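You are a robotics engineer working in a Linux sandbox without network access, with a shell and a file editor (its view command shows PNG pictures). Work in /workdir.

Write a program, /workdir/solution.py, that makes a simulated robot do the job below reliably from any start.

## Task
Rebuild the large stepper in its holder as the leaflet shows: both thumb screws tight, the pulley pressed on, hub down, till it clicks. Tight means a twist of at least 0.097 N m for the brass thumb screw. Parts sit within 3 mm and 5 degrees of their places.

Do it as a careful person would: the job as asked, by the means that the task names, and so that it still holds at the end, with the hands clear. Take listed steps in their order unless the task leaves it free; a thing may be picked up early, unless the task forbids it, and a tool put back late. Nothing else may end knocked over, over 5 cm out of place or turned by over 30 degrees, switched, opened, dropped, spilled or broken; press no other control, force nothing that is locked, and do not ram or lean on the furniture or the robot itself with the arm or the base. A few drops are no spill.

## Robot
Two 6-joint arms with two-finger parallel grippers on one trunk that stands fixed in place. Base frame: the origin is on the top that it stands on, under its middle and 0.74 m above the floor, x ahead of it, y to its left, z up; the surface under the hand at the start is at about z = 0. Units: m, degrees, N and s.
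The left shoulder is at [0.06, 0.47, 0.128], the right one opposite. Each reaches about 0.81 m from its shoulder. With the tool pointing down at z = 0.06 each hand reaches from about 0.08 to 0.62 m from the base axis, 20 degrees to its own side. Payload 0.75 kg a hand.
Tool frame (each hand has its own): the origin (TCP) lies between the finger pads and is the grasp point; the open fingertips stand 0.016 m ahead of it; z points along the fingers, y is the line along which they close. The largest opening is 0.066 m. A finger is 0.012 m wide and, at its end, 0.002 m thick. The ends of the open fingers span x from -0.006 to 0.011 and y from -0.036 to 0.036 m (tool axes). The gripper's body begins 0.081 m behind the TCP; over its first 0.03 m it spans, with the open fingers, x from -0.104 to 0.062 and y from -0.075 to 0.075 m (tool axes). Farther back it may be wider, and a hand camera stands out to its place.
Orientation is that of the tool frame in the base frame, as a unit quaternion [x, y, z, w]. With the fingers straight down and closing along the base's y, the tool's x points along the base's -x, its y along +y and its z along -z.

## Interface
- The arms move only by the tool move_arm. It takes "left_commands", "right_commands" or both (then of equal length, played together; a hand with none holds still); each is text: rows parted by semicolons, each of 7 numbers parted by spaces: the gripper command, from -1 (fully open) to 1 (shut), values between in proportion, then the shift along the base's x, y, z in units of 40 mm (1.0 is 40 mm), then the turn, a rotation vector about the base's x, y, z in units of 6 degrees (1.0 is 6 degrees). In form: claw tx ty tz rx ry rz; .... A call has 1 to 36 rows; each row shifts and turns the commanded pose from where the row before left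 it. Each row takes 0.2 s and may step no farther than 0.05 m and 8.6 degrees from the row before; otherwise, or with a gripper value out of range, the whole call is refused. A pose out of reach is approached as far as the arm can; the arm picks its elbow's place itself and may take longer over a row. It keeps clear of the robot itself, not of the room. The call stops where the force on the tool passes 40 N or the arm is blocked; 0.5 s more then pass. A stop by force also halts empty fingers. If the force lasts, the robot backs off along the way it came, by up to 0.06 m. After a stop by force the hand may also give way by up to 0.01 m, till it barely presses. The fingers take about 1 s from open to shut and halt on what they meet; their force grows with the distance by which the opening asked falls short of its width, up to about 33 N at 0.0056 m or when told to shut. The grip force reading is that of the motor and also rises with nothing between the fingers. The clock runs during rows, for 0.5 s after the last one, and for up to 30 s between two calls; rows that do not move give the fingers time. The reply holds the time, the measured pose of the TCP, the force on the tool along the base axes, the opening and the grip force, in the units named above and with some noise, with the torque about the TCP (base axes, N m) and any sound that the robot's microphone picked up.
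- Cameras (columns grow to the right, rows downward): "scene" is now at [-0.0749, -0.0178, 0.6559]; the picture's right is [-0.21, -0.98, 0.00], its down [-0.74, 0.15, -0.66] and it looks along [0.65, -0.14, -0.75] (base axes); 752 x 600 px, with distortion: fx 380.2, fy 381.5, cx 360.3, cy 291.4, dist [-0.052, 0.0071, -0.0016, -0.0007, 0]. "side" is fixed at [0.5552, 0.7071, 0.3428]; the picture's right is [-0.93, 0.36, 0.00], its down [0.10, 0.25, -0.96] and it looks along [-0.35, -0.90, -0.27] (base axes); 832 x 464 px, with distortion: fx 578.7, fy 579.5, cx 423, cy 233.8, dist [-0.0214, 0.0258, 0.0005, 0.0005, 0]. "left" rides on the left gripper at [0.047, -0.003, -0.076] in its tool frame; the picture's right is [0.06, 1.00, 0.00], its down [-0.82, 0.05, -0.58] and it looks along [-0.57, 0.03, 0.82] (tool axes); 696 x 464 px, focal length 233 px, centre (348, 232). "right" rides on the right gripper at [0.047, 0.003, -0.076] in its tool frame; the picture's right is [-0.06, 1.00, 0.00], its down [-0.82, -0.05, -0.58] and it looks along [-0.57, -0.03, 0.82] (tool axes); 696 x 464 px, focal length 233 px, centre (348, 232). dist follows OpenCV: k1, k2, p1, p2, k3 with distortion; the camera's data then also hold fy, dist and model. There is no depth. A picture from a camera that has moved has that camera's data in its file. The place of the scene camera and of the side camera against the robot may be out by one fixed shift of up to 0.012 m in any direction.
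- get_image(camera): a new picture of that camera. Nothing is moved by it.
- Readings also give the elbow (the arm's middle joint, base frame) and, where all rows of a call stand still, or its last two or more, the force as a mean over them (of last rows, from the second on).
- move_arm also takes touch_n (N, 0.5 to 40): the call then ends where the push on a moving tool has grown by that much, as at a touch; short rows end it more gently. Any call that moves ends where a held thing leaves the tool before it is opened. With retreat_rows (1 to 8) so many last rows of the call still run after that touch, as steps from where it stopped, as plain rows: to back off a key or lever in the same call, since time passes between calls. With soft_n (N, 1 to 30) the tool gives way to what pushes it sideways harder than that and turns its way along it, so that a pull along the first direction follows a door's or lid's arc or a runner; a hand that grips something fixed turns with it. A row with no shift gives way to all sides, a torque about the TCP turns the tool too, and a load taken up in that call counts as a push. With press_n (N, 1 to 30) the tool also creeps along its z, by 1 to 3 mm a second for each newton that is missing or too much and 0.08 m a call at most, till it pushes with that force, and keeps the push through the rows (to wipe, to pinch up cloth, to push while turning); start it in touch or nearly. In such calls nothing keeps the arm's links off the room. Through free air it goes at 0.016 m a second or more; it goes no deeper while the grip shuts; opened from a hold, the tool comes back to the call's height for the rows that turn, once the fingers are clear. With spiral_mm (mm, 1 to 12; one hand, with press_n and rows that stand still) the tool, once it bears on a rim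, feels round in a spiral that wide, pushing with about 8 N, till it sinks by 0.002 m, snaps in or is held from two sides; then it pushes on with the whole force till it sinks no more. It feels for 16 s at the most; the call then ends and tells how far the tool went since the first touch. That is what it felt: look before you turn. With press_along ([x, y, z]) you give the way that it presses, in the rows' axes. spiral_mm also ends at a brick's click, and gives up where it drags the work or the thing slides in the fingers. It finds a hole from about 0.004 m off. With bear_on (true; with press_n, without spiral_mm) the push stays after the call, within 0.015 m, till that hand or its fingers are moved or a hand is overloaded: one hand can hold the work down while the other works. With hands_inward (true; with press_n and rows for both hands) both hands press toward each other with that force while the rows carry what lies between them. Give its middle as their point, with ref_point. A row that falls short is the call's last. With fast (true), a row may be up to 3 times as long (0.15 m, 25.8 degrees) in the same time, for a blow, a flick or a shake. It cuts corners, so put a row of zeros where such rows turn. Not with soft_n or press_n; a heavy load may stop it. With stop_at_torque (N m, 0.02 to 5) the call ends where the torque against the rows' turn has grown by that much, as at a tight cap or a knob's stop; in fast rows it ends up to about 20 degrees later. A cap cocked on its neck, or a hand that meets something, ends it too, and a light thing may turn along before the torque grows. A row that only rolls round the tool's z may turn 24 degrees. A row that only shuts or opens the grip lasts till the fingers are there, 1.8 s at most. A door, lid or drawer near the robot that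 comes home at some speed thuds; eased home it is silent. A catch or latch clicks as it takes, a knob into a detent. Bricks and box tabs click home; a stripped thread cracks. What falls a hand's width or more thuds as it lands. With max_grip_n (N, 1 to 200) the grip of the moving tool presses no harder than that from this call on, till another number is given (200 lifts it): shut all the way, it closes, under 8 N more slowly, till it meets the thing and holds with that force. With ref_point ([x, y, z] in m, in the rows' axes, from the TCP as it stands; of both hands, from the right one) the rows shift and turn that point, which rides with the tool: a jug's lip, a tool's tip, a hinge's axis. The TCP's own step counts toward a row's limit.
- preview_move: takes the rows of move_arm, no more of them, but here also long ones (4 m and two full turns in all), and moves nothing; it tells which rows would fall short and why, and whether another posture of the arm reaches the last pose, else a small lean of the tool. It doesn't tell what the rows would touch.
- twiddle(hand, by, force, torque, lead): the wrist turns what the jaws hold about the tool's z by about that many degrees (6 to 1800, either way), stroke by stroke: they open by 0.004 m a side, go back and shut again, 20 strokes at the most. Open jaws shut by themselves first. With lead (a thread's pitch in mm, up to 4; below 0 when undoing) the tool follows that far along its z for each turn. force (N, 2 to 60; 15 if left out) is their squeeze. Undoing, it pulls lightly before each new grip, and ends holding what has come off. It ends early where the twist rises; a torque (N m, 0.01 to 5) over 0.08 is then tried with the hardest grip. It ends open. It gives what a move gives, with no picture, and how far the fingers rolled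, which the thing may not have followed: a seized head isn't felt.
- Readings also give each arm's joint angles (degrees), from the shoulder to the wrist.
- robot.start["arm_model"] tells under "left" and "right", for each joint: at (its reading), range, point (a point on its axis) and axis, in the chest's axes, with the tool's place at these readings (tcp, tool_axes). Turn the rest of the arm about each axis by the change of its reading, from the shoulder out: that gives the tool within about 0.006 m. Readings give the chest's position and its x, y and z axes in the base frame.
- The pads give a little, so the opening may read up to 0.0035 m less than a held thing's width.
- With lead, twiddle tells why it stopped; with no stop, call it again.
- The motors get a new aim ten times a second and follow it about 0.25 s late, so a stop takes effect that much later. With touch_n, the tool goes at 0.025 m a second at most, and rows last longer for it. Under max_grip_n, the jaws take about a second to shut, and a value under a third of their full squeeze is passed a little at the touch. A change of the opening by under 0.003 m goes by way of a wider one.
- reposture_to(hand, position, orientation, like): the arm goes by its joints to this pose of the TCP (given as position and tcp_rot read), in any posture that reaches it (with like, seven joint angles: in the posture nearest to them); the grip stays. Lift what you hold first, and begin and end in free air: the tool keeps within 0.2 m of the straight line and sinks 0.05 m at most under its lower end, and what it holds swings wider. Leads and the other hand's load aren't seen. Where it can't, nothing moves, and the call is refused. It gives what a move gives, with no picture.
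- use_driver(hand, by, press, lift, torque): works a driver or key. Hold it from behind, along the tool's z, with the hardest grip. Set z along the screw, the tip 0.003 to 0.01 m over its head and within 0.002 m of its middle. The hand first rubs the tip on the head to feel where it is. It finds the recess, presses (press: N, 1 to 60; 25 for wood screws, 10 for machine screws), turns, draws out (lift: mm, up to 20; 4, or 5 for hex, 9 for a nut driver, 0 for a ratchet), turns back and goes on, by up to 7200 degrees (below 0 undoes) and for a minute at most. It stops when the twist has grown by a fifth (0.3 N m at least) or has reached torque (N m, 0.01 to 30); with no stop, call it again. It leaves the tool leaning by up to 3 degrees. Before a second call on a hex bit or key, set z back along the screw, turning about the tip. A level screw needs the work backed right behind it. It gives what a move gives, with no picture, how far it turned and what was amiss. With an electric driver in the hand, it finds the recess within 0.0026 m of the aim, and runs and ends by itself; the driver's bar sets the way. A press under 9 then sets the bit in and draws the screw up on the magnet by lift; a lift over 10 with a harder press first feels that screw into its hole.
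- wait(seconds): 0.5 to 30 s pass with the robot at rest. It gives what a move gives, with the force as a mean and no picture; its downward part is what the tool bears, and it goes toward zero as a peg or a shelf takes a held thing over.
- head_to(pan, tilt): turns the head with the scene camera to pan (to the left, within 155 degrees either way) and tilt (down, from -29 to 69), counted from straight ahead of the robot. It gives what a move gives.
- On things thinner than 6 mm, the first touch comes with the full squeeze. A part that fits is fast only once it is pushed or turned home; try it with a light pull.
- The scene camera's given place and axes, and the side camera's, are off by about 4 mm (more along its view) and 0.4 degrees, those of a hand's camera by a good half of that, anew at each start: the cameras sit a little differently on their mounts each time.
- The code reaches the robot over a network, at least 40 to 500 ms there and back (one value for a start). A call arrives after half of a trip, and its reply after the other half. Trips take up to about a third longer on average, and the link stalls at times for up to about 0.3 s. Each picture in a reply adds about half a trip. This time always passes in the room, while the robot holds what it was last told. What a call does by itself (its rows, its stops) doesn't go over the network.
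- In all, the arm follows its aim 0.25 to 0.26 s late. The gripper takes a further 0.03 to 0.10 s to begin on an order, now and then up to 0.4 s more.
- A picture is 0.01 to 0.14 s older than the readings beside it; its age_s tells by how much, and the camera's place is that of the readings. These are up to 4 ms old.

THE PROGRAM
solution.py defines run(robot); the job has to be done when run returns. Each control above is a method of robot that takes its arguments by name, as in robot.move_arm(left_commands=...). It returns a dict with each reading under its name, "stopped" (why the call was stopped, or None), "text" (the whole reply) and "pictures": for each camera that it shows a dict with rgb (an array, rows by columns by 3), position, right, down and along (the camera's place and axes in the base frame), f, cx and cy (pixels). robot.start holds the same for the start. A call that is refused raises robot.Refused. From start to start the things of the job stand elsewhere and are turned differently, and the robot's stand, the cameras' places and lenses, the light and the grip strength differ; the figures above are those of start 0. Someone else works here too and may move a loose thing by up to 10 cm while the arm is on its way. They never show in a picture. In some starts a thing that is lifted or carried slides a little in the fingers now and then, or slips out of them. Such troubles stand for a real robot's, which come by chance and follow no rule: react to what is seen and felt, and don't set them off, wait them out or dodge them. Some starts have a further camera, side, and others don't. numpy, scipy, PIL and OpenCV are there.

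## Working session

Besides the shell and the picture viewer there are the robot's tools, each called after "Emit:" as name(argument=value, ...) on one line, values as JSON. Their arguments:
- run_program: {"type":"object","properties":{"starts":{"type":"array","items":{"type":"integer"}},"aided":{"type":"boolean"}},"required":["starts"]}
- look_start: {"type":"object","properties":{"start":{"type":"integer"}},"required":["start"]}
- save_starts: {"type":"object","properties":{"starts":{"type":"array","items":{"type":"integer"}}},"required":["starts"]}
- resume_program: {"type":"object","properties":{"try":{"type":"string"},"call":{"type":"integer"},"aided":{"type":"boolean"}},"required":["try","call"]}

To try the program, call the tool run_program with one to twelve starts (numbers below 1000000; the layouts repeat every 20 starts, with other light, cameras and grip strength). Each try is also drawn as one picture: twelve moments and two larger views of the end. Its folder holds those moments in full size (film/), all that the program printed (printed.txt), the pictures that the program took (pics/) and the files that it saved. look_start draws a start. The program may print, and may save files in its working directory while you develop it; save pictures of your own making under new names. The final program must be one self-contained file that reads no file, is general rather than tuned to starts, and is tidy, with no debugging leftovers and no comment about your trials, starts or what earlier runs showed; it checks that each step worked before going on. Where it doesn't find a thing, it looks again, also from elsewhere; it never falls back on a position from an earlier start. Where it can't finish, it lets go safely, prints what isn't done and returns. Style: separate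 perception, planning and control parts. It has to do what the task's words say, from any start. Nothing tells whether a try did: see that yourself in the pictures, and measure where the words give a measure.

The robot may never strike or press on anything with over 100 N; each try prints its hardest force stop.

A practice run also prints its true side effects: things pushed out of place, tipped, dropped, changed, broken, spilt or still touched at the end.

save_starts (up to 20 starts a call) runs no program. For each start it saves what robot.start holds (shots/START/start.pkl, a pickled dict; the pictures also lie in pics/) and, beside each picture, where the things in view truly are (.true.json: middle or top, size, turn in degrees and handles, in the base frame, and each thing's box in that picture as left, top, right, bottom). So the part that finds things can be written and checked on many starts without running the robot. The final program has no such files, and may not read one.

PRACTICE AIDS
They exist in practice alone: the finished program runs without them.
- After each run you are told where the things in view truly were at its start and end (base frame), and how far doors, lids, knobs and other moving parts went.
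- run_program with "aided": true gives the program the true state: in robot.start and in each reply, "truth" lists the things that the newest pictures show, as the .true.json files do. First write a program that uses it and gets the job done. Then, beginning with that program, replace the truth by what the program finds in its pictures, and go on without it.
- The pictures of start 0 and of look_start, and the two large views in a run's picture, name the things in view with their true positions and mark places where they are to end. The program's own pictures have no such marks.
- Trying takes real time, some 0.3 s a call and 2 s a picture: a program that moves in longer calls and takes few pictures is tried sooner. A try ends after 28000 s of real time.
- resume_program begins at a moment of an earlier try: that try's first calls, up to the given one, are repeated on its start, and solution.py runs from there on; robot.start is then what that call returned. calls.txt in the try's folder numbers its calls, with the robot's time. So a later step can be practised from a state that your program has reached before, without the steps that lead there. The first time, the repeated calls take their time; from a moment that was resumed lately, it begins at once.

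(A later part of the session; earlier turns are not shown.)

```bash
cd /workdir; cat src/e_belief.py src/h_control.py; cat build.py; cat dev/hooks.py
```

```text
# =============================================================================
# Perception, part 2: one Kalman filter for the arms' errors, the cameras and the things
# =============================================================================
@dataclass
class Estimate:
    """A pose, and its twist for each error of the filter's state."""
    T: np.ndarray
    J: np.ndarray

    def __matmul__(self, other):
        if isinstance(other, Estimate):
            return Estimate(self.T @ other.T, adjoint(inverse(other.T)) @ self.J + other.J)
        return Estimate(self.T @ other, adjoint(inverse(other)) @ self.J)

    def inverse(self):
        return Estimate(inverse(self.T), -adjoint(self.T) @ self.J)


class Belief:
    """Named states, each a pose or six joint offsets, with their joint covariance."""
    SIZE = 6 * 20

    def __init__(self):
        self.values, self.slots = {}, {}
        self.P = np.zeros((self.SIZE, self.SIZE))

    def put(self, key, value, noise):
        """Sets a state. Given an Estimate, its error stays tied to the others."""
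        slot = self.slots.setdefault(key, slice(6 * len(self.slots), 6 * len(self.slots) + 6))
        tied = isinstance(value, Estimate)
        change = np.eye(self.SIZE)
        change[slot] = value.J if tied else 0
        self.P = change @ self.P @ change.T
        self.P[slot, slot] += noise
        self.values[key] = value.T if tied else value

    def get(self, key):
        return Estimate(self.values[key], np.eye(self.SIZE)[self.slots[key]])

    def exact(self, T):
        return Estimate(T, np.zeros((6, self.SIZE)))

    def loosen(self, key, noise):
        self.P[self.slots[key], self.slots[key]] += noise

    def covariance(self, estimate):
        return estimate.J @ self.P @ estimate.J.T

    def update(self, estimate, T, information, floor=np.zeros((6, 6)), pull=np.zeros(6)):
        """Takes in that the estimate was measured as T; floor is an error that the measurement can't get under."""
        soften = np.linalg.inv(np.eye(6) + information @ floor)
        pull = soften @ (information @ to_twist(inverse(estimate.T) @ T) + pull)
        information = soften @ information
        gain = self.P @ estimate.J.T @ np.linalg.inv(np.eye(6) + information @ self.covariance(estimate))
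        step = gain @ pull
        self.P = self.P - gain @ information @ estimate.J @ self.P
        self.P = (self.P + self.P.T) / 2
        for key, slot in self.slots.items():
            value = self.values[key]
            self.values[key] = value + step[slot] if value.ndim == 1 else value @ from_twist(step[slot])


class Thing:
    """A part and where it is believed to be: on the table (no parent), in a hand or on another part."""

    def __init__(self, belief, kind):
        self.belief, self.kind = belief, kind
        self.shape, self.parent = kind.shape, None
        self.found = False          # there is a belief about where it is
        self.identified = False     # a hand's camera has seen it closely, and which way round it stands
        self.guises = []            # till then, other shapes and poses (in its frame) that would look alike from afar
        self.strayed = False        # it has been lost, so it may lie anyhow
        self.tries = 0              # at its seat, since it was last taken up
        self.doubts = 0             # how often it wasn't where it seemed, since it was last taken up or let go
        self.guided = False         # though it is held, it is deep in a bore

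    @property
    def T(self):
        return self.estimate().T

    @property
    def held(self):
        return isinstance(self.parent, Hand)

    @property
    def seated(self):
        return isinstance(self.parent, Thing)

    @property
    def middle(self):
        return self.kind.middle(self.T)

    def estimate(self):
        own = self.belief.get(self)
        return own if self.parent is None else self.parent.estimate() @ own

    def set_loose(self, T, noise):
        self.parent, self.found, self.identified, self.guises = None, True, False, []
        self.belief.put(self, T, noise)

    def lose(self):
        self.attach(None, 0.0)
        self.found, self.identified, self.strayed = False, False, True

    def attach(self, parent, noise):
        """From now on it moves with the parent."""
        estimate = self.estimate()
        self.belief.put(self, estimate if parent is None else parent.estimate().inverse() @ estimate, noise)
        self.parent, self.tries, self.doubts = parent, 0, 0

    def freedom(self, shift_mm, turn_deg):
        """The covariance of a move of that size, in the ways that the thing can move where it is."""
        if self.held and self.guided:
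            return spread((min(shift_mm, 0.5), min(shift_mm, 0.5), shift_mm), min(turn_deg, 1))
        if self.held:
            tips = adjoint(inverse(self.T) @ self.parent.T @ pose(Z * FINGERTIP * MM))
            return tips @ spread(shift_mm * np.array([1, 0.3, 1]), turn_deg * np.array([0.4, 1, 0.4])) @ tips.T
        if self.seated:
            return spread(shift_mm * self.kind.play * np.array([0.3, 0.3, 0]), (0, 0, turn_deg))
        if self.kind is HOLDER:
            return spread((shift_mm, shift_mm, 0), (0, 0, turn_deg))
        return spread(shift_mm, turn_deg)

    def slides(self):
        """Moves, in its own frame, that a held thing may have made: down, and round the line between the fingertips."""
        T, tips = self.T, self.parent.T @ pose(Z * FINGERTIP * MM)
        return [inverse(T) @ pose(-Z * drop * MM) @ tips @ turn(Y * swung * DEG) @ inverse(tips) @ T
                for drop in (0, 4, 8, 13, 18, 24) for swung in ((0,) if self.guided else (0, -9, 9))]

    def loosen(self, shift_mm, turn_deg):
        """Allows that it has moved."""
        self.belief.loosen(self, self.freedom(shift_mm, turn_deg))

    def relabel(self, T):
        """Moves its frame, as when it turns out to stand another way round."""
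        self.belief.put(self, self.belief.get(self) @ T, 0.0)


class Hand:
    """Where a hand and its camera truly are, for the joint angles that are read."""
    DRIFT = spread(0.9, 0.35)       # what the offsets don't explain
    DRIFT_SPAN = 30 * DEG           # the joints' travel over which that error is forgotten

    def __init__(self, belief, name, start):
        self.belief, self.name = belief, name
        self.linkage = Linkage(start["arm_model"][name], np.array(start["chest position"]))
        self.angles = self.linkage.solve(read_pose(start, name))
        self.opening = start[name + "_opening"]
        self.given_mount = inverse(read_pose(start, name)) @ View(start["pictures"][name]).place
        belief.put((name, "offsets"), np.zeros(6), np.diag(np.array([1.5, 1.0, 1.0, 3.0, 1.5, 3.0]) * DEG) ** 2)
        belief.put((name, "base"), np.eye(4), spread(3, 0.2))
        belief.put((name, "tip"), np.eye(4), spread(1, 0.3))
        belief.put((name, "drift"), np.eye(4), self.DRIFT)
        belief.put((name, "mount"), self.given_mount, spread(2, 0.2))

    def state(self, what):
        return self.belief.get((self.name, what))

    @property
    def T(self):
        return self.estimate().T

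    def estimate(self):
        offsets = self.state("offsets")
        angles = self.angles + offsets.T
        links = Estimate(self.linkage.forward(angles), self.linkage.jacobian(angles) @ offsets.J)
        return self.state("base") @ links @ self.state("tip") @ self.state("drift")

    def camera(self):
        return self.estimate() @ self.state("mount")

    def angles_for(self, T):
        """The joint angles that will be read when the tool truly is at T."""
        base, tip, drift, offsets = (self.belief.values[self.name, what] for what in ("base", "tip", "drift", "offsets"))
        return self.linkage.solve(inverse(base) @ T @ inverse(tip @ drift)) - offsets

    def pose_for(self, angles):
        base, tip, drift, offsets = (self.belief.values[self.name, what] for what in ("base", "tip", "drift", "offsets"))
        return base @ self.linkage.forward(angles + offsets) @ tip @ drift

    def note_reading(self, T):
        angles = self.linkage.solve(T)
        kept = np.exp(-np.linalg.norm(angles - self.angles) / self.DRIFT_SPAN)
        drift = self.state("drift")
        self.belief.put((self.name, "drift"), Estimate(blend(np.eye(4), drift.T, kept), drift.J * kept),
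                        self.DRIFT * (1 - kept ** 2) + spread(0.1, 0.04))
        self.angles = angles


def read_pose(reply, name):
    return pose(reply[name + "_position"], Rotation.from_quat(reply[name + "_tcp_rot"]).as_matrix())


# =============================================================================
# Control: moving a soft arm to where it is wanted
# =============================================================================
class Trouble(Exception):
    """A step didn't work."""


def claw_for(opening):
    return float(np.clip(1 - 2 * opening / FULL_OPENING, -1, 1))


class Slack:
    """A Kalman filter for how far the joints come to rest behind their aim."""
    AIM, CENTRE, FRICTION, SAG = (slice(k, k + 6) for k in (0, 6, 12, 18))
    GIVE = np.array([0, 2.2, 1.6, 3.3, 3.3, 0]) * DEG       # for each kg of load and m of lever

    def __init__(self, linkage):
        self.linkage, self.load = linkage, 0.0
        self.state = np.r_[np.zeros(12), 0.25, 0.68, 0.4, 0.09, 0.08, 0.25, 0, 1.9, 1.5, 1.8, 1.8, 0] * DEG
        self.P = np.diag(np.r_[np.zeros(6), np.full(6, 0.08), 0.04, 0.1, 0.06, 0.03, 0.03, 0.04, 0, 0.3, 0.4, 0.8, 0.8, 0] * DEG) ** 2

    def terms(self, angles, heading):
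        """The lag as a matrix on the state, and the part of it that the load adds."""
        axes, jacobian = self.linkage.forward(angles)[:3, :3], self.linkage.jacobian(angles)
        lever = axes[2] @ jacobian[:3]
        by_aim = -np.linalg.pinv(jacobian, 1e-3) @ np.block([[axes.T, np.zeros((3, 3))], [np.zeros((3, 3)), np.eye(3)]])
        return np.hstack([by_aim, np.eye(6), np.diag(heading), np.diag(lever)]), self.load * self.GIVE * lever

    def lag(self, angles, heading):
        """heading: the way that each joint turned last, or zero for one that is to stay without creeping."""
        matrix, by_load = self.terms(angles, heading)
        return matrix @ self.state + by_load

    def doubt_aim(self):
        self.P[self.AIM], self.P[:, self.AIM] = 0, 0
        self.P[self.AIM, self.AIM] = spread((4, 4, 8), 1)

    def drift(self, amount):
        self.P[self.AIM, self.AIM] += spread(0.03, 0.01)
        self.P[self.CENTRE, self.CENTRE] += np.eye(6) * amount ** 2

    def learn(self, angles, heading, lag, moved):
        """Takes in the lag of the joints that moved. Gives how far the robot's aim lies from the one kept here."""
        matrix, by_load = self.terms(angles, heading)
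        matrix, surprise = matrix[moved], (lag - by_load - matrix @ self.state)[moved]
        noise = matrix[:, self.AIM] @ spread(0.8, 0.08) @ matrix[:, self.AIM].T + np.eye(len(matrix)) * (0.08 * DEG) ** 2
        expected = matrix @ self.P @ matrix.T + noise
        expected *= max(1.0, surprise @ np.linalg.solve(expected, surprise) / 16)
        gain = self.P @ matrix.T @ np.linalg.inv(expected)
        self.state += gain @ surprise
        self.P -= gain @ matrix @ self.P
        offset, self.state[self.AIM] = self.state[self.AIM].copy(), 0
        return offset


class Arm:
    """Drives one hand. Rows are steps from the robot's last aim, so that aim is kept here."""
    MOST_ROWS = 36
    GRID = 0.1 * MM         # the robot keeps its aim to this
    DEAD = 0.05 * DEG       # a joint is left alone for less than this
    STICKY = np.array([0.25, 0.1, 0.25, 0, 0, 0]) * DEG     # and a large one for less than this, if others can make up
    FEEL = 5 * DEG
    CARE = 1 / np.r_[0.3 * MM, 0.3 * MM, 2 * MM, 0.7 * DEG, 0.7 * DEG, 0.3 * DEG]

    def __init__(self, robot, hand):
        self.robot, self.hand, self.linkage = robot, hand, hand.linkage
        self.claw = -1.0
        self.slack = Slack(self.linkage)
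        self.reply, self.heard = robot.start, ""
        self.guess_aim()

    def reading(self, what):
        return np.asarray(self.reply[f"{self.hand.name}_{what}"])

    def guess_aim(self):
        self.aim = self.linkage.forward(self.hand.angles + self.slack.lag(self.hand.angles, np.zeros(6)))
        self.slack.doubt_aim()

    def note(self, reply):
        self.reply = reply
        self.heard += " ".join(line for line in reply["text"].splitlines() if line.startswith("heard"))
        self.hand.note_reading(read_pose(reply, self.hand.name))
        self.hand.opening = float(self.reading("opening"))
        return reply

    def send(self, aims, still=0):
        """Plays aims as rows, as many as each needs, and then rows that stand still."""
        rows = []
        for aim in aims:
            start = self.aim
            count = int(max(np.linalg.norm((aim - start)[:3, 3]) / 0.048,
                            np.linalg.norm(rotation_vector(aim @ inverse(start))) / (8.4 * DEG))) + 1
            for share in np.arange(1, count + 1) / count:
                goal = blend(start, aim, share)
                shift = np.round((goal - self.aim)[:3, 3] / self.GRID) * self.GRID
                rows.append(np.r_[shift / 0.04, rotation_vector(goal @ inverse(self.aim)) / (6 * DEG)])
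                self.aim = pose(self.aim[:3, 3] + shift, goal[:3, :3])
        self.play(rows + [np.zeros(6)] * still)

    def play(self, rows, **options):
        for part in np.array_split(rows, (len(rows) - 1) // self.MOST_ROWS + 1):
            text = "; ".join(" ".join(f"{value:.5f}" for value in (self.claw, *row)) for row in part)
            reply = self.note(self.robot.move_arm(**{self.hand.name + "_commands": text}, **options))
            if reply["stopped"] or "out of reach" in reply["text"]:
                self.guess_aim()
            if reply["stopped"]:
                raise Trouble(f"the {self.hand.name} arm was stopped: {reply['stopped']}")

    def follow_angles(self, targets, still=1, free=True):
        """Takes the joints through angles, aiming past each by its slack. free: nothing is being touched."""
        start = passed = self.hand.angles
        heading, stretch, doubled, aims = np.zeros(6), np.zeros(6), np.zeros(6, bool), []
        for target in targets:
            step = np.where(np.abs(target - passed) > self.DEAD, target - passed, 0)
            back = step * heading < 0
            stretch, doubled = np.where(back, 0, stretch) + np.abs(step), doubled | back
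            heading, passed = np.where(step, np.sign(step), heading), passed + step
            aims.append(self.linkage.forward(passed + self.slack.lag(passed, heading)))
        self.send(aims, still)
        self.slack.drift(0.02 * DEG + 0.002 * np.linalg.norm(self.hand.angles - start))
        moved = stretch > np.where(doubled, 2.0, 0.4) * DEG
        if free and moved.any():
            offset = self.slack.learn(self.hand.angles, heading, self.linkage.solve(self.aim) - self.hand.angles, moved)
            self.aim = pose(offset[:3]) @ self.aim @ turn(offset[3:])

    def paced(self, corners, step):
        """Joint angles along straight lines through true poses, at most step apart and closer at the ends."""
        lengths = [max(np.linalg.norm((B - A)[:3, 3]) / step, np.linalg.norm(rotation_vector(B @ inverse(A))) / (7.5 * DEG), 1e-6)
                   for A, B in zip(corners, corners[1:])]
        marks = np.r_[0, np.cumsum(lengths)]
        paces = np.ones(int(np.ceil(marks[-1])))
        if len(paces) > 2 and step > 5 * MM:
            paces = np.r_[0.4, paces[1:], 0.5, 0.25]
        places = np.interp(np.cumsum(paces) / paces.sum() * marks[-1], marks, np.arange(len(corners)))
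        numbers = np.minimum(places.astype(int), len(corners) - 2)
        return [self.hand.angles_for(blend(corners[k], corners[k + 1], place - k)) for k, place in zip(numbers, places)]

    def travel(self, goal, load=()):
        """Up, across and down, with a pause before each change of way so that the joints catch up."""
        route = plan_route(self.hand, goal, load)
        up, across = self.paced([self.hand.T, route[0]], 0.025), self.paced(route, 0.04)
        self.follow_angles(up + across + across[-1:] * 2 + self.paced([route[-1], goal], 0.025), still=2)

    def move(self, goal, step=0.01, **options):
        self.follow_angles(self.paced([self.hand.T, goal], step), **options)

    def bring(self, work, goal, step=0.008, **options):
        """Brings work, a frame that rides with the tool, to the goal. The wrist makes up for joints that stay."""
        hand = self.hand
        riding = inverse(hand.T) @ work
        target = hand.angles_for(goal @ inverse(riding))
        stays = np.abs(target - hand.angles) < self.STICKY
        motion = self.CARE[:, None] * (adjoint(inverse(riding)) @ self.linkage.jacobian(target))
        target[~stays] += np.linalg.lstsq(motion[:, ~stays], motion[:, stays] @ (target - hand.angles)[stays], rcond=None)[0]
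        target[stays] = hand.angles[stays]
        self.move(hand.pose_for(target), step, **options)

    def relax(self, sink=0.0):
        """Aims at where it is, or that much lower, so that it neither pushes nor creeps."""
        angles = self.hand.angles
        self.send([raised(self.linkage.forward(angles + self.slack.lag(angles, np.zeros(6))), -sink)])

    def set_opening(self, opening, squeeze=200):
        self.claw = claw_for(opening)
        self.play([np.zeros(6)], max_grip_n=squeeze)

    def roll(self, angle):
        """Turns the last joint alone."""
        count = int(np.ceil(abs(angle) / (23 * DEG)))
        self.aim = self.aim @ turn(Z * angle)
        self.play([np.r_[0, 0, 0, self.aim[:3, 2] * angle / count / (6 * DEG)]] * count)

    def feel(self):
        """One short roll. Gives the torque that it took (N m), the joint's own friction included."""
        self.roll(self.FEEL)
        return -float(self.reading("wrist_torque") @ self.hand.T[:3, 2])
import sys,glob,base64,zlib
mode=sys.argv[1] if len(sys.argv)>1 else 'dev'
parts=[open(f).read() for f in sorted(glob.glob('/workdir/src/*.py'))]
if mode!='final': parts=[p.replace('        best = int(np.argmax(merits))\n','        best = int(np.argmax(merits)); self.merits = merits\n') for p in parts]; parts.append(open('/workdir/dev/hooks.py').read())
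for f in sys.argv[2:]: parts.append('\nRESUME=%r\n'%base64.b64encode(zlib.compress(open(f,'rb').read())).decode() if f.endswith('.pkl') else open(f).read())
open('/workdir/solution.py','w').write(''.join(parts)); compile(''.join(parts),'s','exec'); print('built',mode,sum(p.count('\n') for p in parts),'lines')

# ---------------- dev hooks (never in the final file) ----------------
import pickle, time, traceback, functools, io, base64, zlib
np.set_printoptions(precision=2, suppress=True, linewidth=220)
U6 = np.r_[[MM]*3, [DEG]*3]
OUT = open('trace.txt', 'w'); RESUME = None
class Rec:
    def __init__(s, robot):
        s._r = robot; s.start = robot.start; s.Refused = robot.Refused; s.log = []; s.truth = {}; s.t = 0; s.dbg = []
        s._note('start', {}, robot.start)
    def _note(s, name, kw, r):
        n = len(s.log); e = dict(r); e['pictures'] = {}
        for c, p in r['pictures'].items():
            e['pictures'][c] = {k: v for k, v in p.items() if k != 'rgb'}
            if SAVE: cv2.imwrite('im%03d_%s.png' % (n, c), np.asarray(p['rgb'])[..., ::-1])
        e['call'] = name; e['kw'] = kw; s.log.append(e); s.t = r.get('t', s.t)
        if r.get('truth'):
            s.truth = {}
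            for t in r['truth']: s.truth.setdefault(t['name'], []).append(t)
        if r.get('stopped'): say('STOP', r['stopped'][:250])
        extra = [l for l in r.get('text', '').split('\n') if l and not l.startswith(('t:', 'left', 'right', 'chest', 'head', 'truth', 'stopped'))]
        extra += [l for l in r.get('text', '').split('\n') if l.startswith(('left ', 'right ')) and 'joints allow' not in l]
        if extra and name != 'get_image' and name != 'start': say('TEXT', extra)
    def __getattr__(s, name):
        if name.startswith('__'): raise AttributeError(name)
        def f(**kw):
            r = getattr(s._r, name)(**kw); s._note(name, kw, r); return r
        return f
REC = None; SAVE = True; JOB = None
def say(*a): print('[%3d %4.0f]' % ((len(REC.log) - 1, REC.t) if REC else (0, 0)), *a, flush=True, file=OUT)
def hook(cls, name, before=None, after=None):
    if not hasattr(cls, name): return
    f = getattr(cls, name)
    @functools.wraps(f)
    def g(*a, **k):
        if before: before(*a, **k)
        r = f(*a, **k)
        if after: after(r, *a, **k)
        return r
    setattr(cls, name, g)
def off_seat(thing, T):
    rel = inverse(JOB.seat(thing)) @ T; y = yaw_of(rel)
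    return to_twist(rel @ turn(-Z * (np.round(y / np.pi) * np.pi if thing.kind.symmetry else y))) / U6
def _acc(eyes, hand, thing, fit):
    seen = hand.camera().inverse() @ thing.estimate()
    rel = ''
    try:
        e = off_seat(thing, hand.camera().T @ fit.T)
        if np.linalg.norm(e[:2]) < 20: rel = ' seat%s' % np.round(e, 1)
    except Exception: pass
    if fit.visible > 0: say('   %s %-13s sup %.2f vis %3.0f sur %.1f %s d%s%s' % (hand.name[0], thing.kind.name, fit.support, fit.visible, fit.surprise, 'ok ' if merit(fit) >= Eyes.CONVINCING else 'meh' if merit(fit) >= Eyes.PASSABLE and fit.visible > 40 else 'BAD', np.round(to_twist(inverse(seen.T) @ fit.T) / U6, 1), rel))
    REC.dbg.append(dict(n=len(REC.log) - 1, cam=hand.name, kind=thing.kind.name, T=fit.T, prior=seen.T, cov=eyes.belief.covariance(seen), sup=fit.support, tool=inverse(hand.camera().T) @ hand.T, opening=hand.opening,
                        others=[(o.kind.name, inverse(hand.camera().T) @ o.T) for o in eyes.things if o.found and o is not thing]))
hook(Eyes, 'accept', before=_acc)
def _sent(r, arm, *a, **k):
    say(' move %s pos %s lag %s F %s open %.1f' % (arm.hand.name[0], np.round(arm.hand.T[:3, 3] * 1e3, 1), (arm.linkage.solve(arm.aim) - arm.hand.angles) / DEG, arm.reading('contact_force'), arm.hand.opening * 1e3))
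hook(Arm, 'send', after=_sent)
def _followed(r, arm, targets, still=1, **k):
    step = still * MM; G = arm.hand.pose_for(targets[-1]); T = arm.hand.T; b = unit((G[:3, 3] - arm.linkage.shoulder) * [1, 1, 0]); d = (carry(T, Z * .017) - carry(G, Z * .017)) / MM
    say('  miss %s step %.0f free %d rad %.1f tan %.1f z %.1f turn %.2f' % (arm.hand.name[0], step / MM, k.get('free', True), d @ b, d @ np.cross(Z, b), d[2], np.linalg.norm(rotation_vector(T @ inverse(G))) / DEG))
hook(Arm, 'follow_angles', after=_followed)
hook(Arm, 'roll', after=lambda r, arm, angle, *a, **k: say('ROLL %.0f twist %.3f lag %s pos %s open %.1f grip %.1f F %s' % (angle / DEG, -float(arm.reading('wrist_torque') @ arm.hand.T[:3, 2]), (arm.linkage.solve(arm.aim) - arm.hand.angles) / DEG, np.round(arm.hand.T[:3, 3] * 1e3, 1), arm.hand.opening * 1e3, arm.reading('grasp_force'), arm.reading('contact_force'))))
def _pick(job, thing, p):
    say('PICK', thing.kind.name, p.hand.name, 'at', np.round(thing.T[:3, 3] * 1e3), 'tilt %.0f slant %.0f/%.0f cost %.2f' % (tilt_of(thing.T) / DEG, slant(thing.T @ p.grip.T) / DEG, slant(p.grip.T) / DEG, p.cost), np.round(p.hand.angles_for(thing.T @ p.grip.T) / DEG))
hook(Bench, 'pick', before=_pick)
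hook(Survey, 'take', after=lambda r, sv, thing, found, camera: say('SURVEY', thing.kind.name, np.round(thing.middle * 1e3), 'tilt %.0f yaw %.0f score %.2f guises %d' % (tilt_of(thing.T) / DEG, yaw_of(thing.T) / DEG, found[0].score, len(thing.guises))))
hook(Survey, 'from_head', after=lambda r, sv, pan: say('HEAD', pan, 'leaflet', sv.leaflet and (np.round(sv.leaflet.T[:2, 3], 3), round(yaw_of(sv.leaflet.T) / DEG)), 'places', len(sv.places), 'clutter', len(sv.clutter)))
hook(Eyes, 'identify', after=lambda r, eyes, hand, thing, margin: say('IDENT', thing.kind.name, r, thing.identified, np.round(thing.middle * 1e3), 'tilt %.0f yaw %.0f' % (tilt_of(thing.T) / DEG, yaw_of(thing.T) / DEG), getattr(eyes, 'merits', '')))
hook(Job, 'firm_turn', after=lambda r, job, hand, screw, stance: say('FIRM %s free %.3f height %.1f tilt %.0f' % (np.round(r, 2).tolist(), np.median(job.free_twists[hand] or [0]), job.height(screw), stance[1] / DEG)))
hook(Bench, 'put_down', after=lambda r, job, hand, thing: say('PUT', thing.kind.name, np.round(thing.middle * 1e3), 'tilt %.1f' % (tilt_of(thing.T) / DEG)))
hook(Job, 'lower', after=lambda r, job, hand, thing, goal, *a, **k: say('LOWER', thing.kind.name, 'to', np.round(off_seat(thing, goal)[:3], 1), 'got', np.round(off_seat(thing, thing.T), 1)))
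hook(Job, 'settle', before=lambda job, thing, *a, **k: say('SETTLE', thing.kind.name, np.round(off_seat(thing, thing.T), 1)))
for _c in (Bench, Job):
    for _n in [n for n in vars(_c) if n in ('install', 'inspect', 'set_in', 'let_go', 'tighten', 'press_home', 'put_down', 'recover', 'shift', 'find', 'check_motor', 'doubt', 'wind_up', 'review', 'straighten')]:
        hook(_c, _n, before=lambda *a, _n=_n, **k: say('==', _n, [x.kind.name for x in a if isinstance(x, Thing)]))
hook(Eyes, 'rocked', after=lambda r, eyes, hand, holder, foot, top: say('ROCKED', r, np.round(off_seat(foot, foot.T), 1)))
hook(Trouble, '__init__', before=lambda t, *a: say('TROUBLE', *a))
class _P(pickle.Pickler):
    def persistent_id(s, o):
        if o is REC: return 'REC'
        if o is REC.start: return 'START'
        if isinstance(o, (type, Kind)): return next((k for k, v in globals().items() if v is o), None)
class _U(pickle.Unpickler):
    def persistent_load(s, k): return REC.start if k == 'START' else globals()[k]
def _check(job, *a):
    with open('check%03d.pkl' % (len(REC.log) - 1), 'wb') as f: _P(f).dump({k: v for k, v in vars(job).items() if k != 'setbacks'})
hook(Job, 'attempt', before=_check)
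_attempt = Job.attempt
def _loud(job, method, *a):
    def m(*a):
        try: method(*a)
        except Trouble: raise
        except Exception: say('CRASH', traceback.format_exc()); print('CRASH', traceback.format_exc()[-500:]); raise
    return _attempt(job, m, *a)
Job.attempt = _loud
_init = Job.__init__
def _new(job, robot):
    global JOB; JOB = job
    if RESUME: vars(job).update(_U(io.BytesIO(zlib.decompress(base64.b64decode(RESUME)))).load()); job.setbacks = Counter(); [vars(t).setdefault('doubts', 0) for t in job.things]; [setattr(t, 'shape', SLEEVED_SCREW if len(t.shape.skin) > len(t.kind.shape.skin) else t.kind.shape) for t in job.things]
    else: _init(job, robot)
Job.__init__ = _new
_run = run
def run(robot):
    global REC
    REC = Rec(robot); t0 = time.time()
    try: _run(REC)
    except Exception: say(traceback.format_exc()); print(traceback.format_exc()[-600:])
    finally:
        if SAVE: pickle.dump((REC.log, REC.dbg), open('log.pkl', 'wb'))
        for h in JOB.hands: say(h.name, 'offsets', JOB.belief.values[h.name, 'offsets'] / DEG, 'slack', JOB.arms[h].slack.state[6:] / DEG)
        print('END left %d twists %s calls %d robot %.0f s real %.0f s cpu %.0f s' % (len(JOB.steps_left()), np.round(list(JOB.twists.values()), 3).tolist(), len(REC.log), REC.t, time.time() - t0, time.process_time()))
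```

```bash
cd /workdir; ls runs | tail -20; for s in 840 844 848 849; do echo "=== $s"; grep -E "TROUBLE|FIRM|== (install|tighten|recover|doubt|review)|SETTLE thumb|LOWER thumb" runs/042_start$s/trace.txt | cut -c1-210 | tail -n 70; done
```

```text
040_start825
040_start831
040_start835
040_start839
041_start840
041_start841
041_start842
041_start843
041_start844
041_start845
041_start846
041_start847
041_start848
041_start849
041_start850
041_start851
042_start840
042_start844
042_start848
042_start849
=== 840
[  4    8] == install ['rear end cap']
[ 20   44] TROUBLE the left arm was stopped: stopped in row 7 (left hand): the held thing left the tool; the commanded pose is now the measured one
[ 20   44] == recover []
[ 21   46] == doubt ['rear end cap']
[ 25   55] == install ['rear end cap']
[ 42   94] TROUBLE the left arm was stopped: stopped in row 3 (left hand): the held thing left the tool; the commanded pose is now the measured one
[ 42   94] == recover []
[ 43   96] == doubt ['rear end cap']
[ 47  104] == install ['rear end cap']
[ 51  114] == install ['stator']
[ 74  146] == install ['rotor']
[102  207] == install ['rotor']
[134  253] == install ['front end cap']
[163  291] == install ['thumb screw']
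[183  321] LOWER thumb screw to [-0.  -0.2 56. ] got [ 0.  -0.6 57.4 -0.3  0.2  0. ]
[185  322] LOWER thumb screw to [-0.5 -0.4 50.9] got [-1.9 -2.  50.9 -2.2  1.4  0. ]
[187  325] LOWER thumb screw to [-0.1 -0.6 37.9] got [-0.2 -0.6 41.2 -0.5  0.2 -0. ]
[189  328] LOWER thumb screw to [-0.2  0.  20. ] got [-0.  -0.2 23.5 -0.4  0.3  0. ]
[191  331] LOWER thumb screw to [-0.8  0.2  1. ] got [-1.2 -0.6  5.  -0.5  0.3  0. ]
[191  331] SETTLE thumb screw [-0.9 -0.5  5.2 -0.6  0.4  0. ]
[195  336] SETTLE thumb screw [-0.1  0.   4.9 -0.1 -0.1 -0. ]
[195  336] == install ['thumb screw']
[214  362] LOWER thumb screw to [-0.  -0.3 56. ] got [-1.9 -3.3 56.7 -1.3  1.7  0. ]
[216  363] LOWER thumb screw to [-0.  -0.6 50.9] got [ 0.3 -1.5 52.6 -0.5  0.4  0. ]
[218  366] LOWER thumb screw to [-0.1 -0.6 37.9] got [-0.4 -1.3 40.9 -0.6  0.5  0. ]
[220  368] LOWER thumb screw to [-0.  -0.2 20. ] got [-1.3 -1.8 23.5 -0.8  0.3  0. ]
[222  371] LOWER thumb screw to [ 0.2 -0.1  1. ] got [-0.2 -1.5  4.9 -0.7  0.1  0. ]
[222  371] SETTLE thumb screw [-0.1 -1.3  5.  -0.8  0.1  0. ]
[226  376] SETTLE thumb screw [ 0.1 -0.2  4.9  0.   0.2 -0. ]
[226  376] == tighten ['thumb screw']
[338  522] FIRM [0.04, 0.05, 0.05, 0.07, 0.09, 0.12, 0.14, 0.14, 0.14, 0.14, 0.15, 0.14, 0.11, 0.08] free 0.106 height 0.9 tilt 4
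[359  539] FIRM [0.13, 0.14, 0.12, 0.06, 0.05, 0.07, 0.13, 0.14, 0.12, 0.08, 0.05, 0.06, 0.09, 0.13] free 0.106 height 0.6 tilt 4
[360  541] == tighten ['thumb screw']
[471  684] FIRM [0.12, 0.12, 0.11, 0.08, 0.07, 0.1, 0.13, 0.15, 0.14, 0.13, 0.09, 0.07, 0.07, 0.07] free 0.106 height 1.2 tilt 4
[492  701] FIRM [0.1, 0.07, 0.06, 0.09, 0.11, 0.12, 0.1, 0.09, 0.06, 0.08, 0.1, 0.12, 0.11, 0.09] free 0.106 height 0.6 tilt 4
[493  703] == install ['pulley']
[518  737] == review ['holder']
=== 844
[ 56  111] == install ['rotor']
[ 91  164] == install ['front end cap']
[122  212] == install ['thumb screw']
[150  263] LOWER thumb screw to [-0.1 -0.  56. ] got [-1.6  0.4 57.6 -0.1  0.6  0. ]
[152  266] LOWER thumb screw to [ 0.2 -0.1 51.1] got [-1.1  0.2 54.3 -0.2  0.4 -0. ]
[154  269] LOWER thumb screw to [ 0.8 -0.8 38.1] got [-1.2  1.1 40.8  0.3  0.5  0. ]
[156  272] LOWER thumb screw to [-0.2  0.  20. ] got [-2.3  1.5 21.8  0.4  0.1 -0. ]
[158  276] LOWER thumb screw to [ 1.3 -0.3  1. ] got [-0.3  1.3 19.4 -1.4 -2.9  0. ]
[158  276] SETTLE thumb screw [ 2.3 -0.8 20.4 -2.1 -3.7  0. ]
[162  281] TROUBLE the thumb screw isn't where it should be
[162  281] == recover []
[165  289] == review ['holder']
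[173  308] == doubt ['thumb screw']
[173  308] TROUBLE the thumb screw has left its place
[173  308] == recover []
[176  316] == review ['holder']
[180  325] == install ['thumb screw']
[202  368] LOWER thumb screw to [-0.1  0.1 56. ] got [-6.5  2.3 83.4  0.7 -1.8 -0. ]
[210  380] LOWER thumb screw to [ 1.9 -0.9 56. ] got [-0.9  1.7 84.2  0.6 -1.1  0. ]
[218  392] LOWER thumb screw to [ 1.8 -2.1 56. ] got [ 6.2 -8.6 35.7 -3.1 -0.  -0. ]
[218  392] TROUBLE the thumb screw isn't in its hole
[218  392] == recover []
[222  404] == review ['holder']
[226  413] == install ['thumb screw']
[237  433] == install ['thumb screw']
[259  480] LOWER thumb screw to [ 0.2 -0.3 56. ] got [-3.3  1.  85.5  1.7  0.6 -0. ]
[267  492] LOWER thumb screw to [ 1.4 -0.9 56. ] got [-10.6  -2.8  78.6   1.8   3.5   0. ]
[270  498] TROUBLE the right arm was stopped: stopped in row 6 (right hand): the held thing left the tool; the commanded pose is now the measured one
[270  498] == recover []
[271  500] == doubt ['thumb screw']
[275  510] == review ['holder']
[279  520] == install ['thumb screw']
[281  524] SETTLE thumb screw [-0.4 -1.4  6.5  0.1 -0.2 -0. ]
[281  524] == install ['thumb screw']
[286  538] TROUBLE the thumb screw isn't where it should be
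[286  538] == recover []
[287  541] == doubt ['thumb screw']
[289  545] == review ['holder']
[293  554] == install ['thumb screw']
[313  606] == install ['thumb screw']
[330  643] LOWER thumb screw to [ 0. -0. 56.] got [-0.7 -0.1 57.5  0.  -0.  -0. ]
[332  645] LOWER thumb screw to [ 0.  0. 51.] got [-0.7  0.  53.5  0.2 -0.2  0. ]
[334  648] LOWER thumb screw to [ 0.  -0.1 38. ] got [ 0.1  0.  40.6  0.1 -0.2 -0. ]
[336  652] LOWER thumb screw to [-0.  0. 20.] got [-0.  -0.1 21.9  0.1 -0.3  0. ]
[338  655] LOWER thumb screw to [0.1 0.2 1. ] got [ 0.3  0.8  5.4  0.2 -0.4  0. ]
[338  655] SETTLE thumb screw [ 0.3  0.6  5.5  0.3 -0.4  0. ]
[342  660] SETTLE thumb screw [-0.1  0.1  5.6 -0.1 -0.1 -0. ]
[342  660] == tighten ['thumb screw']
[372  704] FIRM [0.01, -0.01, -0.02, -0.01, -0.0, 0.02, 0.01, 0.02, 0.01, -0.0, 0.0, 0.01, 0.01, -0.0] free 0.000 height 5.1 tilt 4
[372  704] TROUBLE the thumb screw doesn't get tight
[372  704] == recover []
[375  711] == review ['holder']
[379  720] == tighten ['thumb screw']
[494  897] FIRM [-0.03, -0.02, -0.01, 0.01, 0.02, 0.02, 0.02, -0.02, -0.01, -0.01, 0.02, 0.01, 0.03, 0.04] free 0.090 height 1.3 tilt 4
[494  897] TROUBLE the thumb screw doesn't get tight
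[494  897] == recover []
[497  904] == review ['holder']
[501  913] == tighten ['thumb screw']
[510  932] TROUBLE the left arm was stopped: stopped in row 9 (left hand): the held thing left the tool; the commanded pose is now the measured one
[510  932] == recover []
[514  941] == review ['holder']
[518  950] == tighten ['thumb screw']
[542  978] FIRM [0.09, 0.13, 0.13, 0.12, 0.11, 0.11, 0.09] free 0.090 height -0.0 tilt 2
[568 1009] FIRM [0.1, 0.09, 0.07, 0.09, 0.12, 0.14, 0.13, 0.1, 0.06, 0.05, 0.07, 0.1, 0.12] free 0.090 height 0.0 tilt 2
[569 1011] == tighten ['thumb screw']
[682 1187] FIRM [0.06, 0.05, 0.06, 0.06, 0.09, 0.1, 0.12, 0.15, 0.14, 0.12, 0.09, 0.07, 0.06, 0.09] free 0.091 height 1.5 tilt 0
[703 1210] FIRM [0.1, 0.06, 0.06, 0.07, 0.09, 0.1, 0.09, 0.08, 0.08, 0.07, 0.07, 0.09, 0.11, 0.09] free 0.091 height 1.0 tilt 0
[721 1230] FIRM [0.11, 0.13, 0.14, 0.11, 0.09, 0.08, 0.09, 0.11, 0.14, 0.13, 0.12] free 0.091 height 0.6 tilt 0
[722 1232] == install ['pulley']
[745 1272] == review ['holder']
=== 848
[  4    8] == install ['rear end cap']
[ 43   68] == install ['stator']
[ 64   97] == install ['rotor']
[106  154] == install ['front end cap']
[134  197] == install ['thumb screw']
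[153  221] LOWER thumb screw to [ 0. -0. 56.] got [-0.7 -0.4 56.6 -0.1  0.3  0. ]
[155  222] LOWER thumb screw to [-0.   0.4 51. ] got [-0.  -1.1 48.3 -0.3  0.1 -0. ]
[157  224] LOWER thumb screw to [ 0.   0.4 38. ] got [ 0.7 -0.5 36.3 -0.1  0.2  0. ]
[159  227] LOWER thumb screw to [-0.1  0.  20. ] got [-0.1 -0.6 20.  -0.5  0.5  0. ]
[161  229] LOWER thumb screw to [ 0.2 -0.3  1. ] got [-0.8  0.8  5.   0.3  0.4 -0. ]
[161  229] SETTLE thumb screw [-0.7  0.7  5.1  0.4  0.5 -0. ]
[165  233] SETTLE thumb screw [ 0.1  0.   5.5 -0.   0.1  0. ]
[165  233] == install ['thumb screw']
[186  259] LOWER thumb screw to [-0.3  0.4 56. ] got [-0.9  0.8 56.5  0.7  1.  -0. ]
[188  260] LOWER thumb screw to [-0.2  0.5 50.9] got [ 0.5  0.1 51.6  0.2  0.1 -0. ]
[190  262] LOWER thumb screw to [-0.2  0.3 37.9] got [-0.3  0.8 40.5  0.5 -0.  -0. ]
[192  265] LOWER thumb screw to [ 0.  -0.1 20. ] got [ 0.5 -0.1 21.8  0.4 -0.1  0. ]
[194  267] LOWER thumb screw to [-0.2  0.3  1. ] got [-0.5  0.7  5.2  0.2  0.2 -0. ]
[194  267] SETTLE thumb screw [-0.4  0.6  5.3  0.3  0.3 -0. ]
[198  272] SETTLE thumb screw [ 0.   0.1  5.6 -0.   0.1  0. ]
[198  272] == tighten ['thumb screw']
[301  407] FIRM [0.06, 0.06, 0.08] free 0.092 height 0.4 tilt 4
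[320  422] FIRM [0.15, 0.16, 0.12, 0.09, 0.05, 0.07, 0.11, 0.13, 0.12, 0.07, 0.05, 0.04] free 0.092 height 0.3 tilt 4
[341  439] FIRM [0.11, 0.09, 0.05, 0.04, 0.05, 0.08, 0.09, 0.07, 0.03, 0.03, 0.05, 0.09, 0.1, 0.1] free 0.092 height 0.5 tilt 4
[364  457] FIRM [0.07, 0.08, 0.09, 0.07, 0.06, 0.02, 0.04, 0.07, 0.11, 0.1, 0.08, 0.06, 0.07, 0.11] free 0.092 height 0.5 tilt 4
[365  459] == tighten ['thumb screw']
[485  604] FIRM [0.06, 0.06, 0.08, 0.1, 0.1, 0.11, 0.13, 0.14, 0.13, 0.09, 0.08, 0.06] free 0.090 height 1.7 tilt 0
[506  621] FIRM [0.12, 0.12, 0.06, 0.05, 0.06, 0.11, 0.13, 0.13, 0.09, 0.06, 0.05, 0.08, 0.1, 0.11] free 0.090 height 1.3 tilt 0
[507  623] == install ['pulley']
[535  660] == review ['holder']
=== 849
[  4    8] == install ['rear end cap']
[ 40   71] == install ['stator']
[ 67  107] == install ['rotor']
[107  165] == install ['front end cap']
[123  191] TROUBLE the front end cap has slid in the fingers
[123  191] == recover []
[124  194] == doubt ['front end cap']
[126  197] == install ['front end cap']
[140  226] TROUBLE the right arm was stopped: stopped in row 13 (right hand): the held thing left the tool; the commanded pose is now the measured one
[140  226] == recover []
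[141  228] == doubt ['front end cap']
[145  235] == install ['front end cap']
[160  272] TROUBLE the right arm was stopped: stopped in row 20 (right hand): the held thing left the tool; the commanded pose is now the measured one
[160  272] == recover []
[161  274] == doubt ['front end cap']
[165  283] == install ['front end cap']
[194  329] == install ['thumb screw']
[216  361] LOWER thumb screw to [-0.1 -0.  56. ] got [ 2.1  2.5 57.9  1.5 -1.6 -0. ]
[218  363] LOWER thumb screw to [-0.3  0.3 51. ] got [ 3.6  2.7 56.4  1.6 -1.6  0. ]
[220  365] LOWER thumb screw to [-0.2  0.4 38. ] got [ 2.4  3.2 40.9  1.5 -0.8 -0. ]
[222  368] LOWER thumb screw to [ 0.1  0.1 20. ] got [ 1.4  1.1 23.5  0.6 -0.2 -0. ]
[224  371] LOWER thumb screw to [ 0.1 -0.4  1. ] got [ 0.   1.   4.8  0.8 -0.1  0. ]
[224  371] SETTLE thumb screw [ 0.   0.9  4.9  0.8 -0.1 -0. ]
[228  375] SETTLE thumb screw [ 0.   0.   5.   0.1 -0.  -0. ]
[228  375] == install ['thumb screw']
[249  401] LOWER thumb screw to [-0.1  0.1 56. ] got [ 0.7  0.9 57.6  0.3 -0.1 -0. ]
[251  403] LOWER thumb screw to [-0.2  0.4 50.9] got [-0.3  0.6 50.3  0.2  0.2 -0. ]
[253  405] LOWER thumb screw to [-0.1  0.3 37.9] got [-0.4 -0.1 37.3  0.3  0.1  0. ]
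[255  407] LOWER thumb screw to [ 0.1 -0.  20. ] got [ 0.3  0.8 21.5  0.4 -0.1  0. ]
[257  410] LOWER thumb screw to [ 0.4 -0.1  1. ] got [ 0.4  0.5  4.6  0.4 -0.2 -0. ]
[257  410] SETTLE thumb screw [ 0.3  0.5  4.7  0.4 -0.2 -0. ]
[261  414] SETTLE thumb screw [ 0.  -0.1  4.9  0.   0.1 -0. ]
[261  414] == tighten ['thumb screw']
[367  556] FIRM [0.07, 0.09, 0.12, 0.16, 0.17, 0.16, 0.13, 0.1] free 0.080 height 1.3 tilt 0
[382  568] FIRM [0.12, 0.15, 0.14, 0.12, 0.11, 0.09, 0.13, 0.18] free 0.080 height 0.8 tilt 0
[383  570] == tighten ['thumb screw']
[493  713] FIRM [0.09, 0.13, 0.13, 0.15, 0.16, 0.18, 0.19, 0.2, 0.18, 0.15, 0.1, 0.07, 0.1] free 0.080 height 1.3 tilt 0
[494  715] == install ['pulley']
[517  748] == review ['holder']
```

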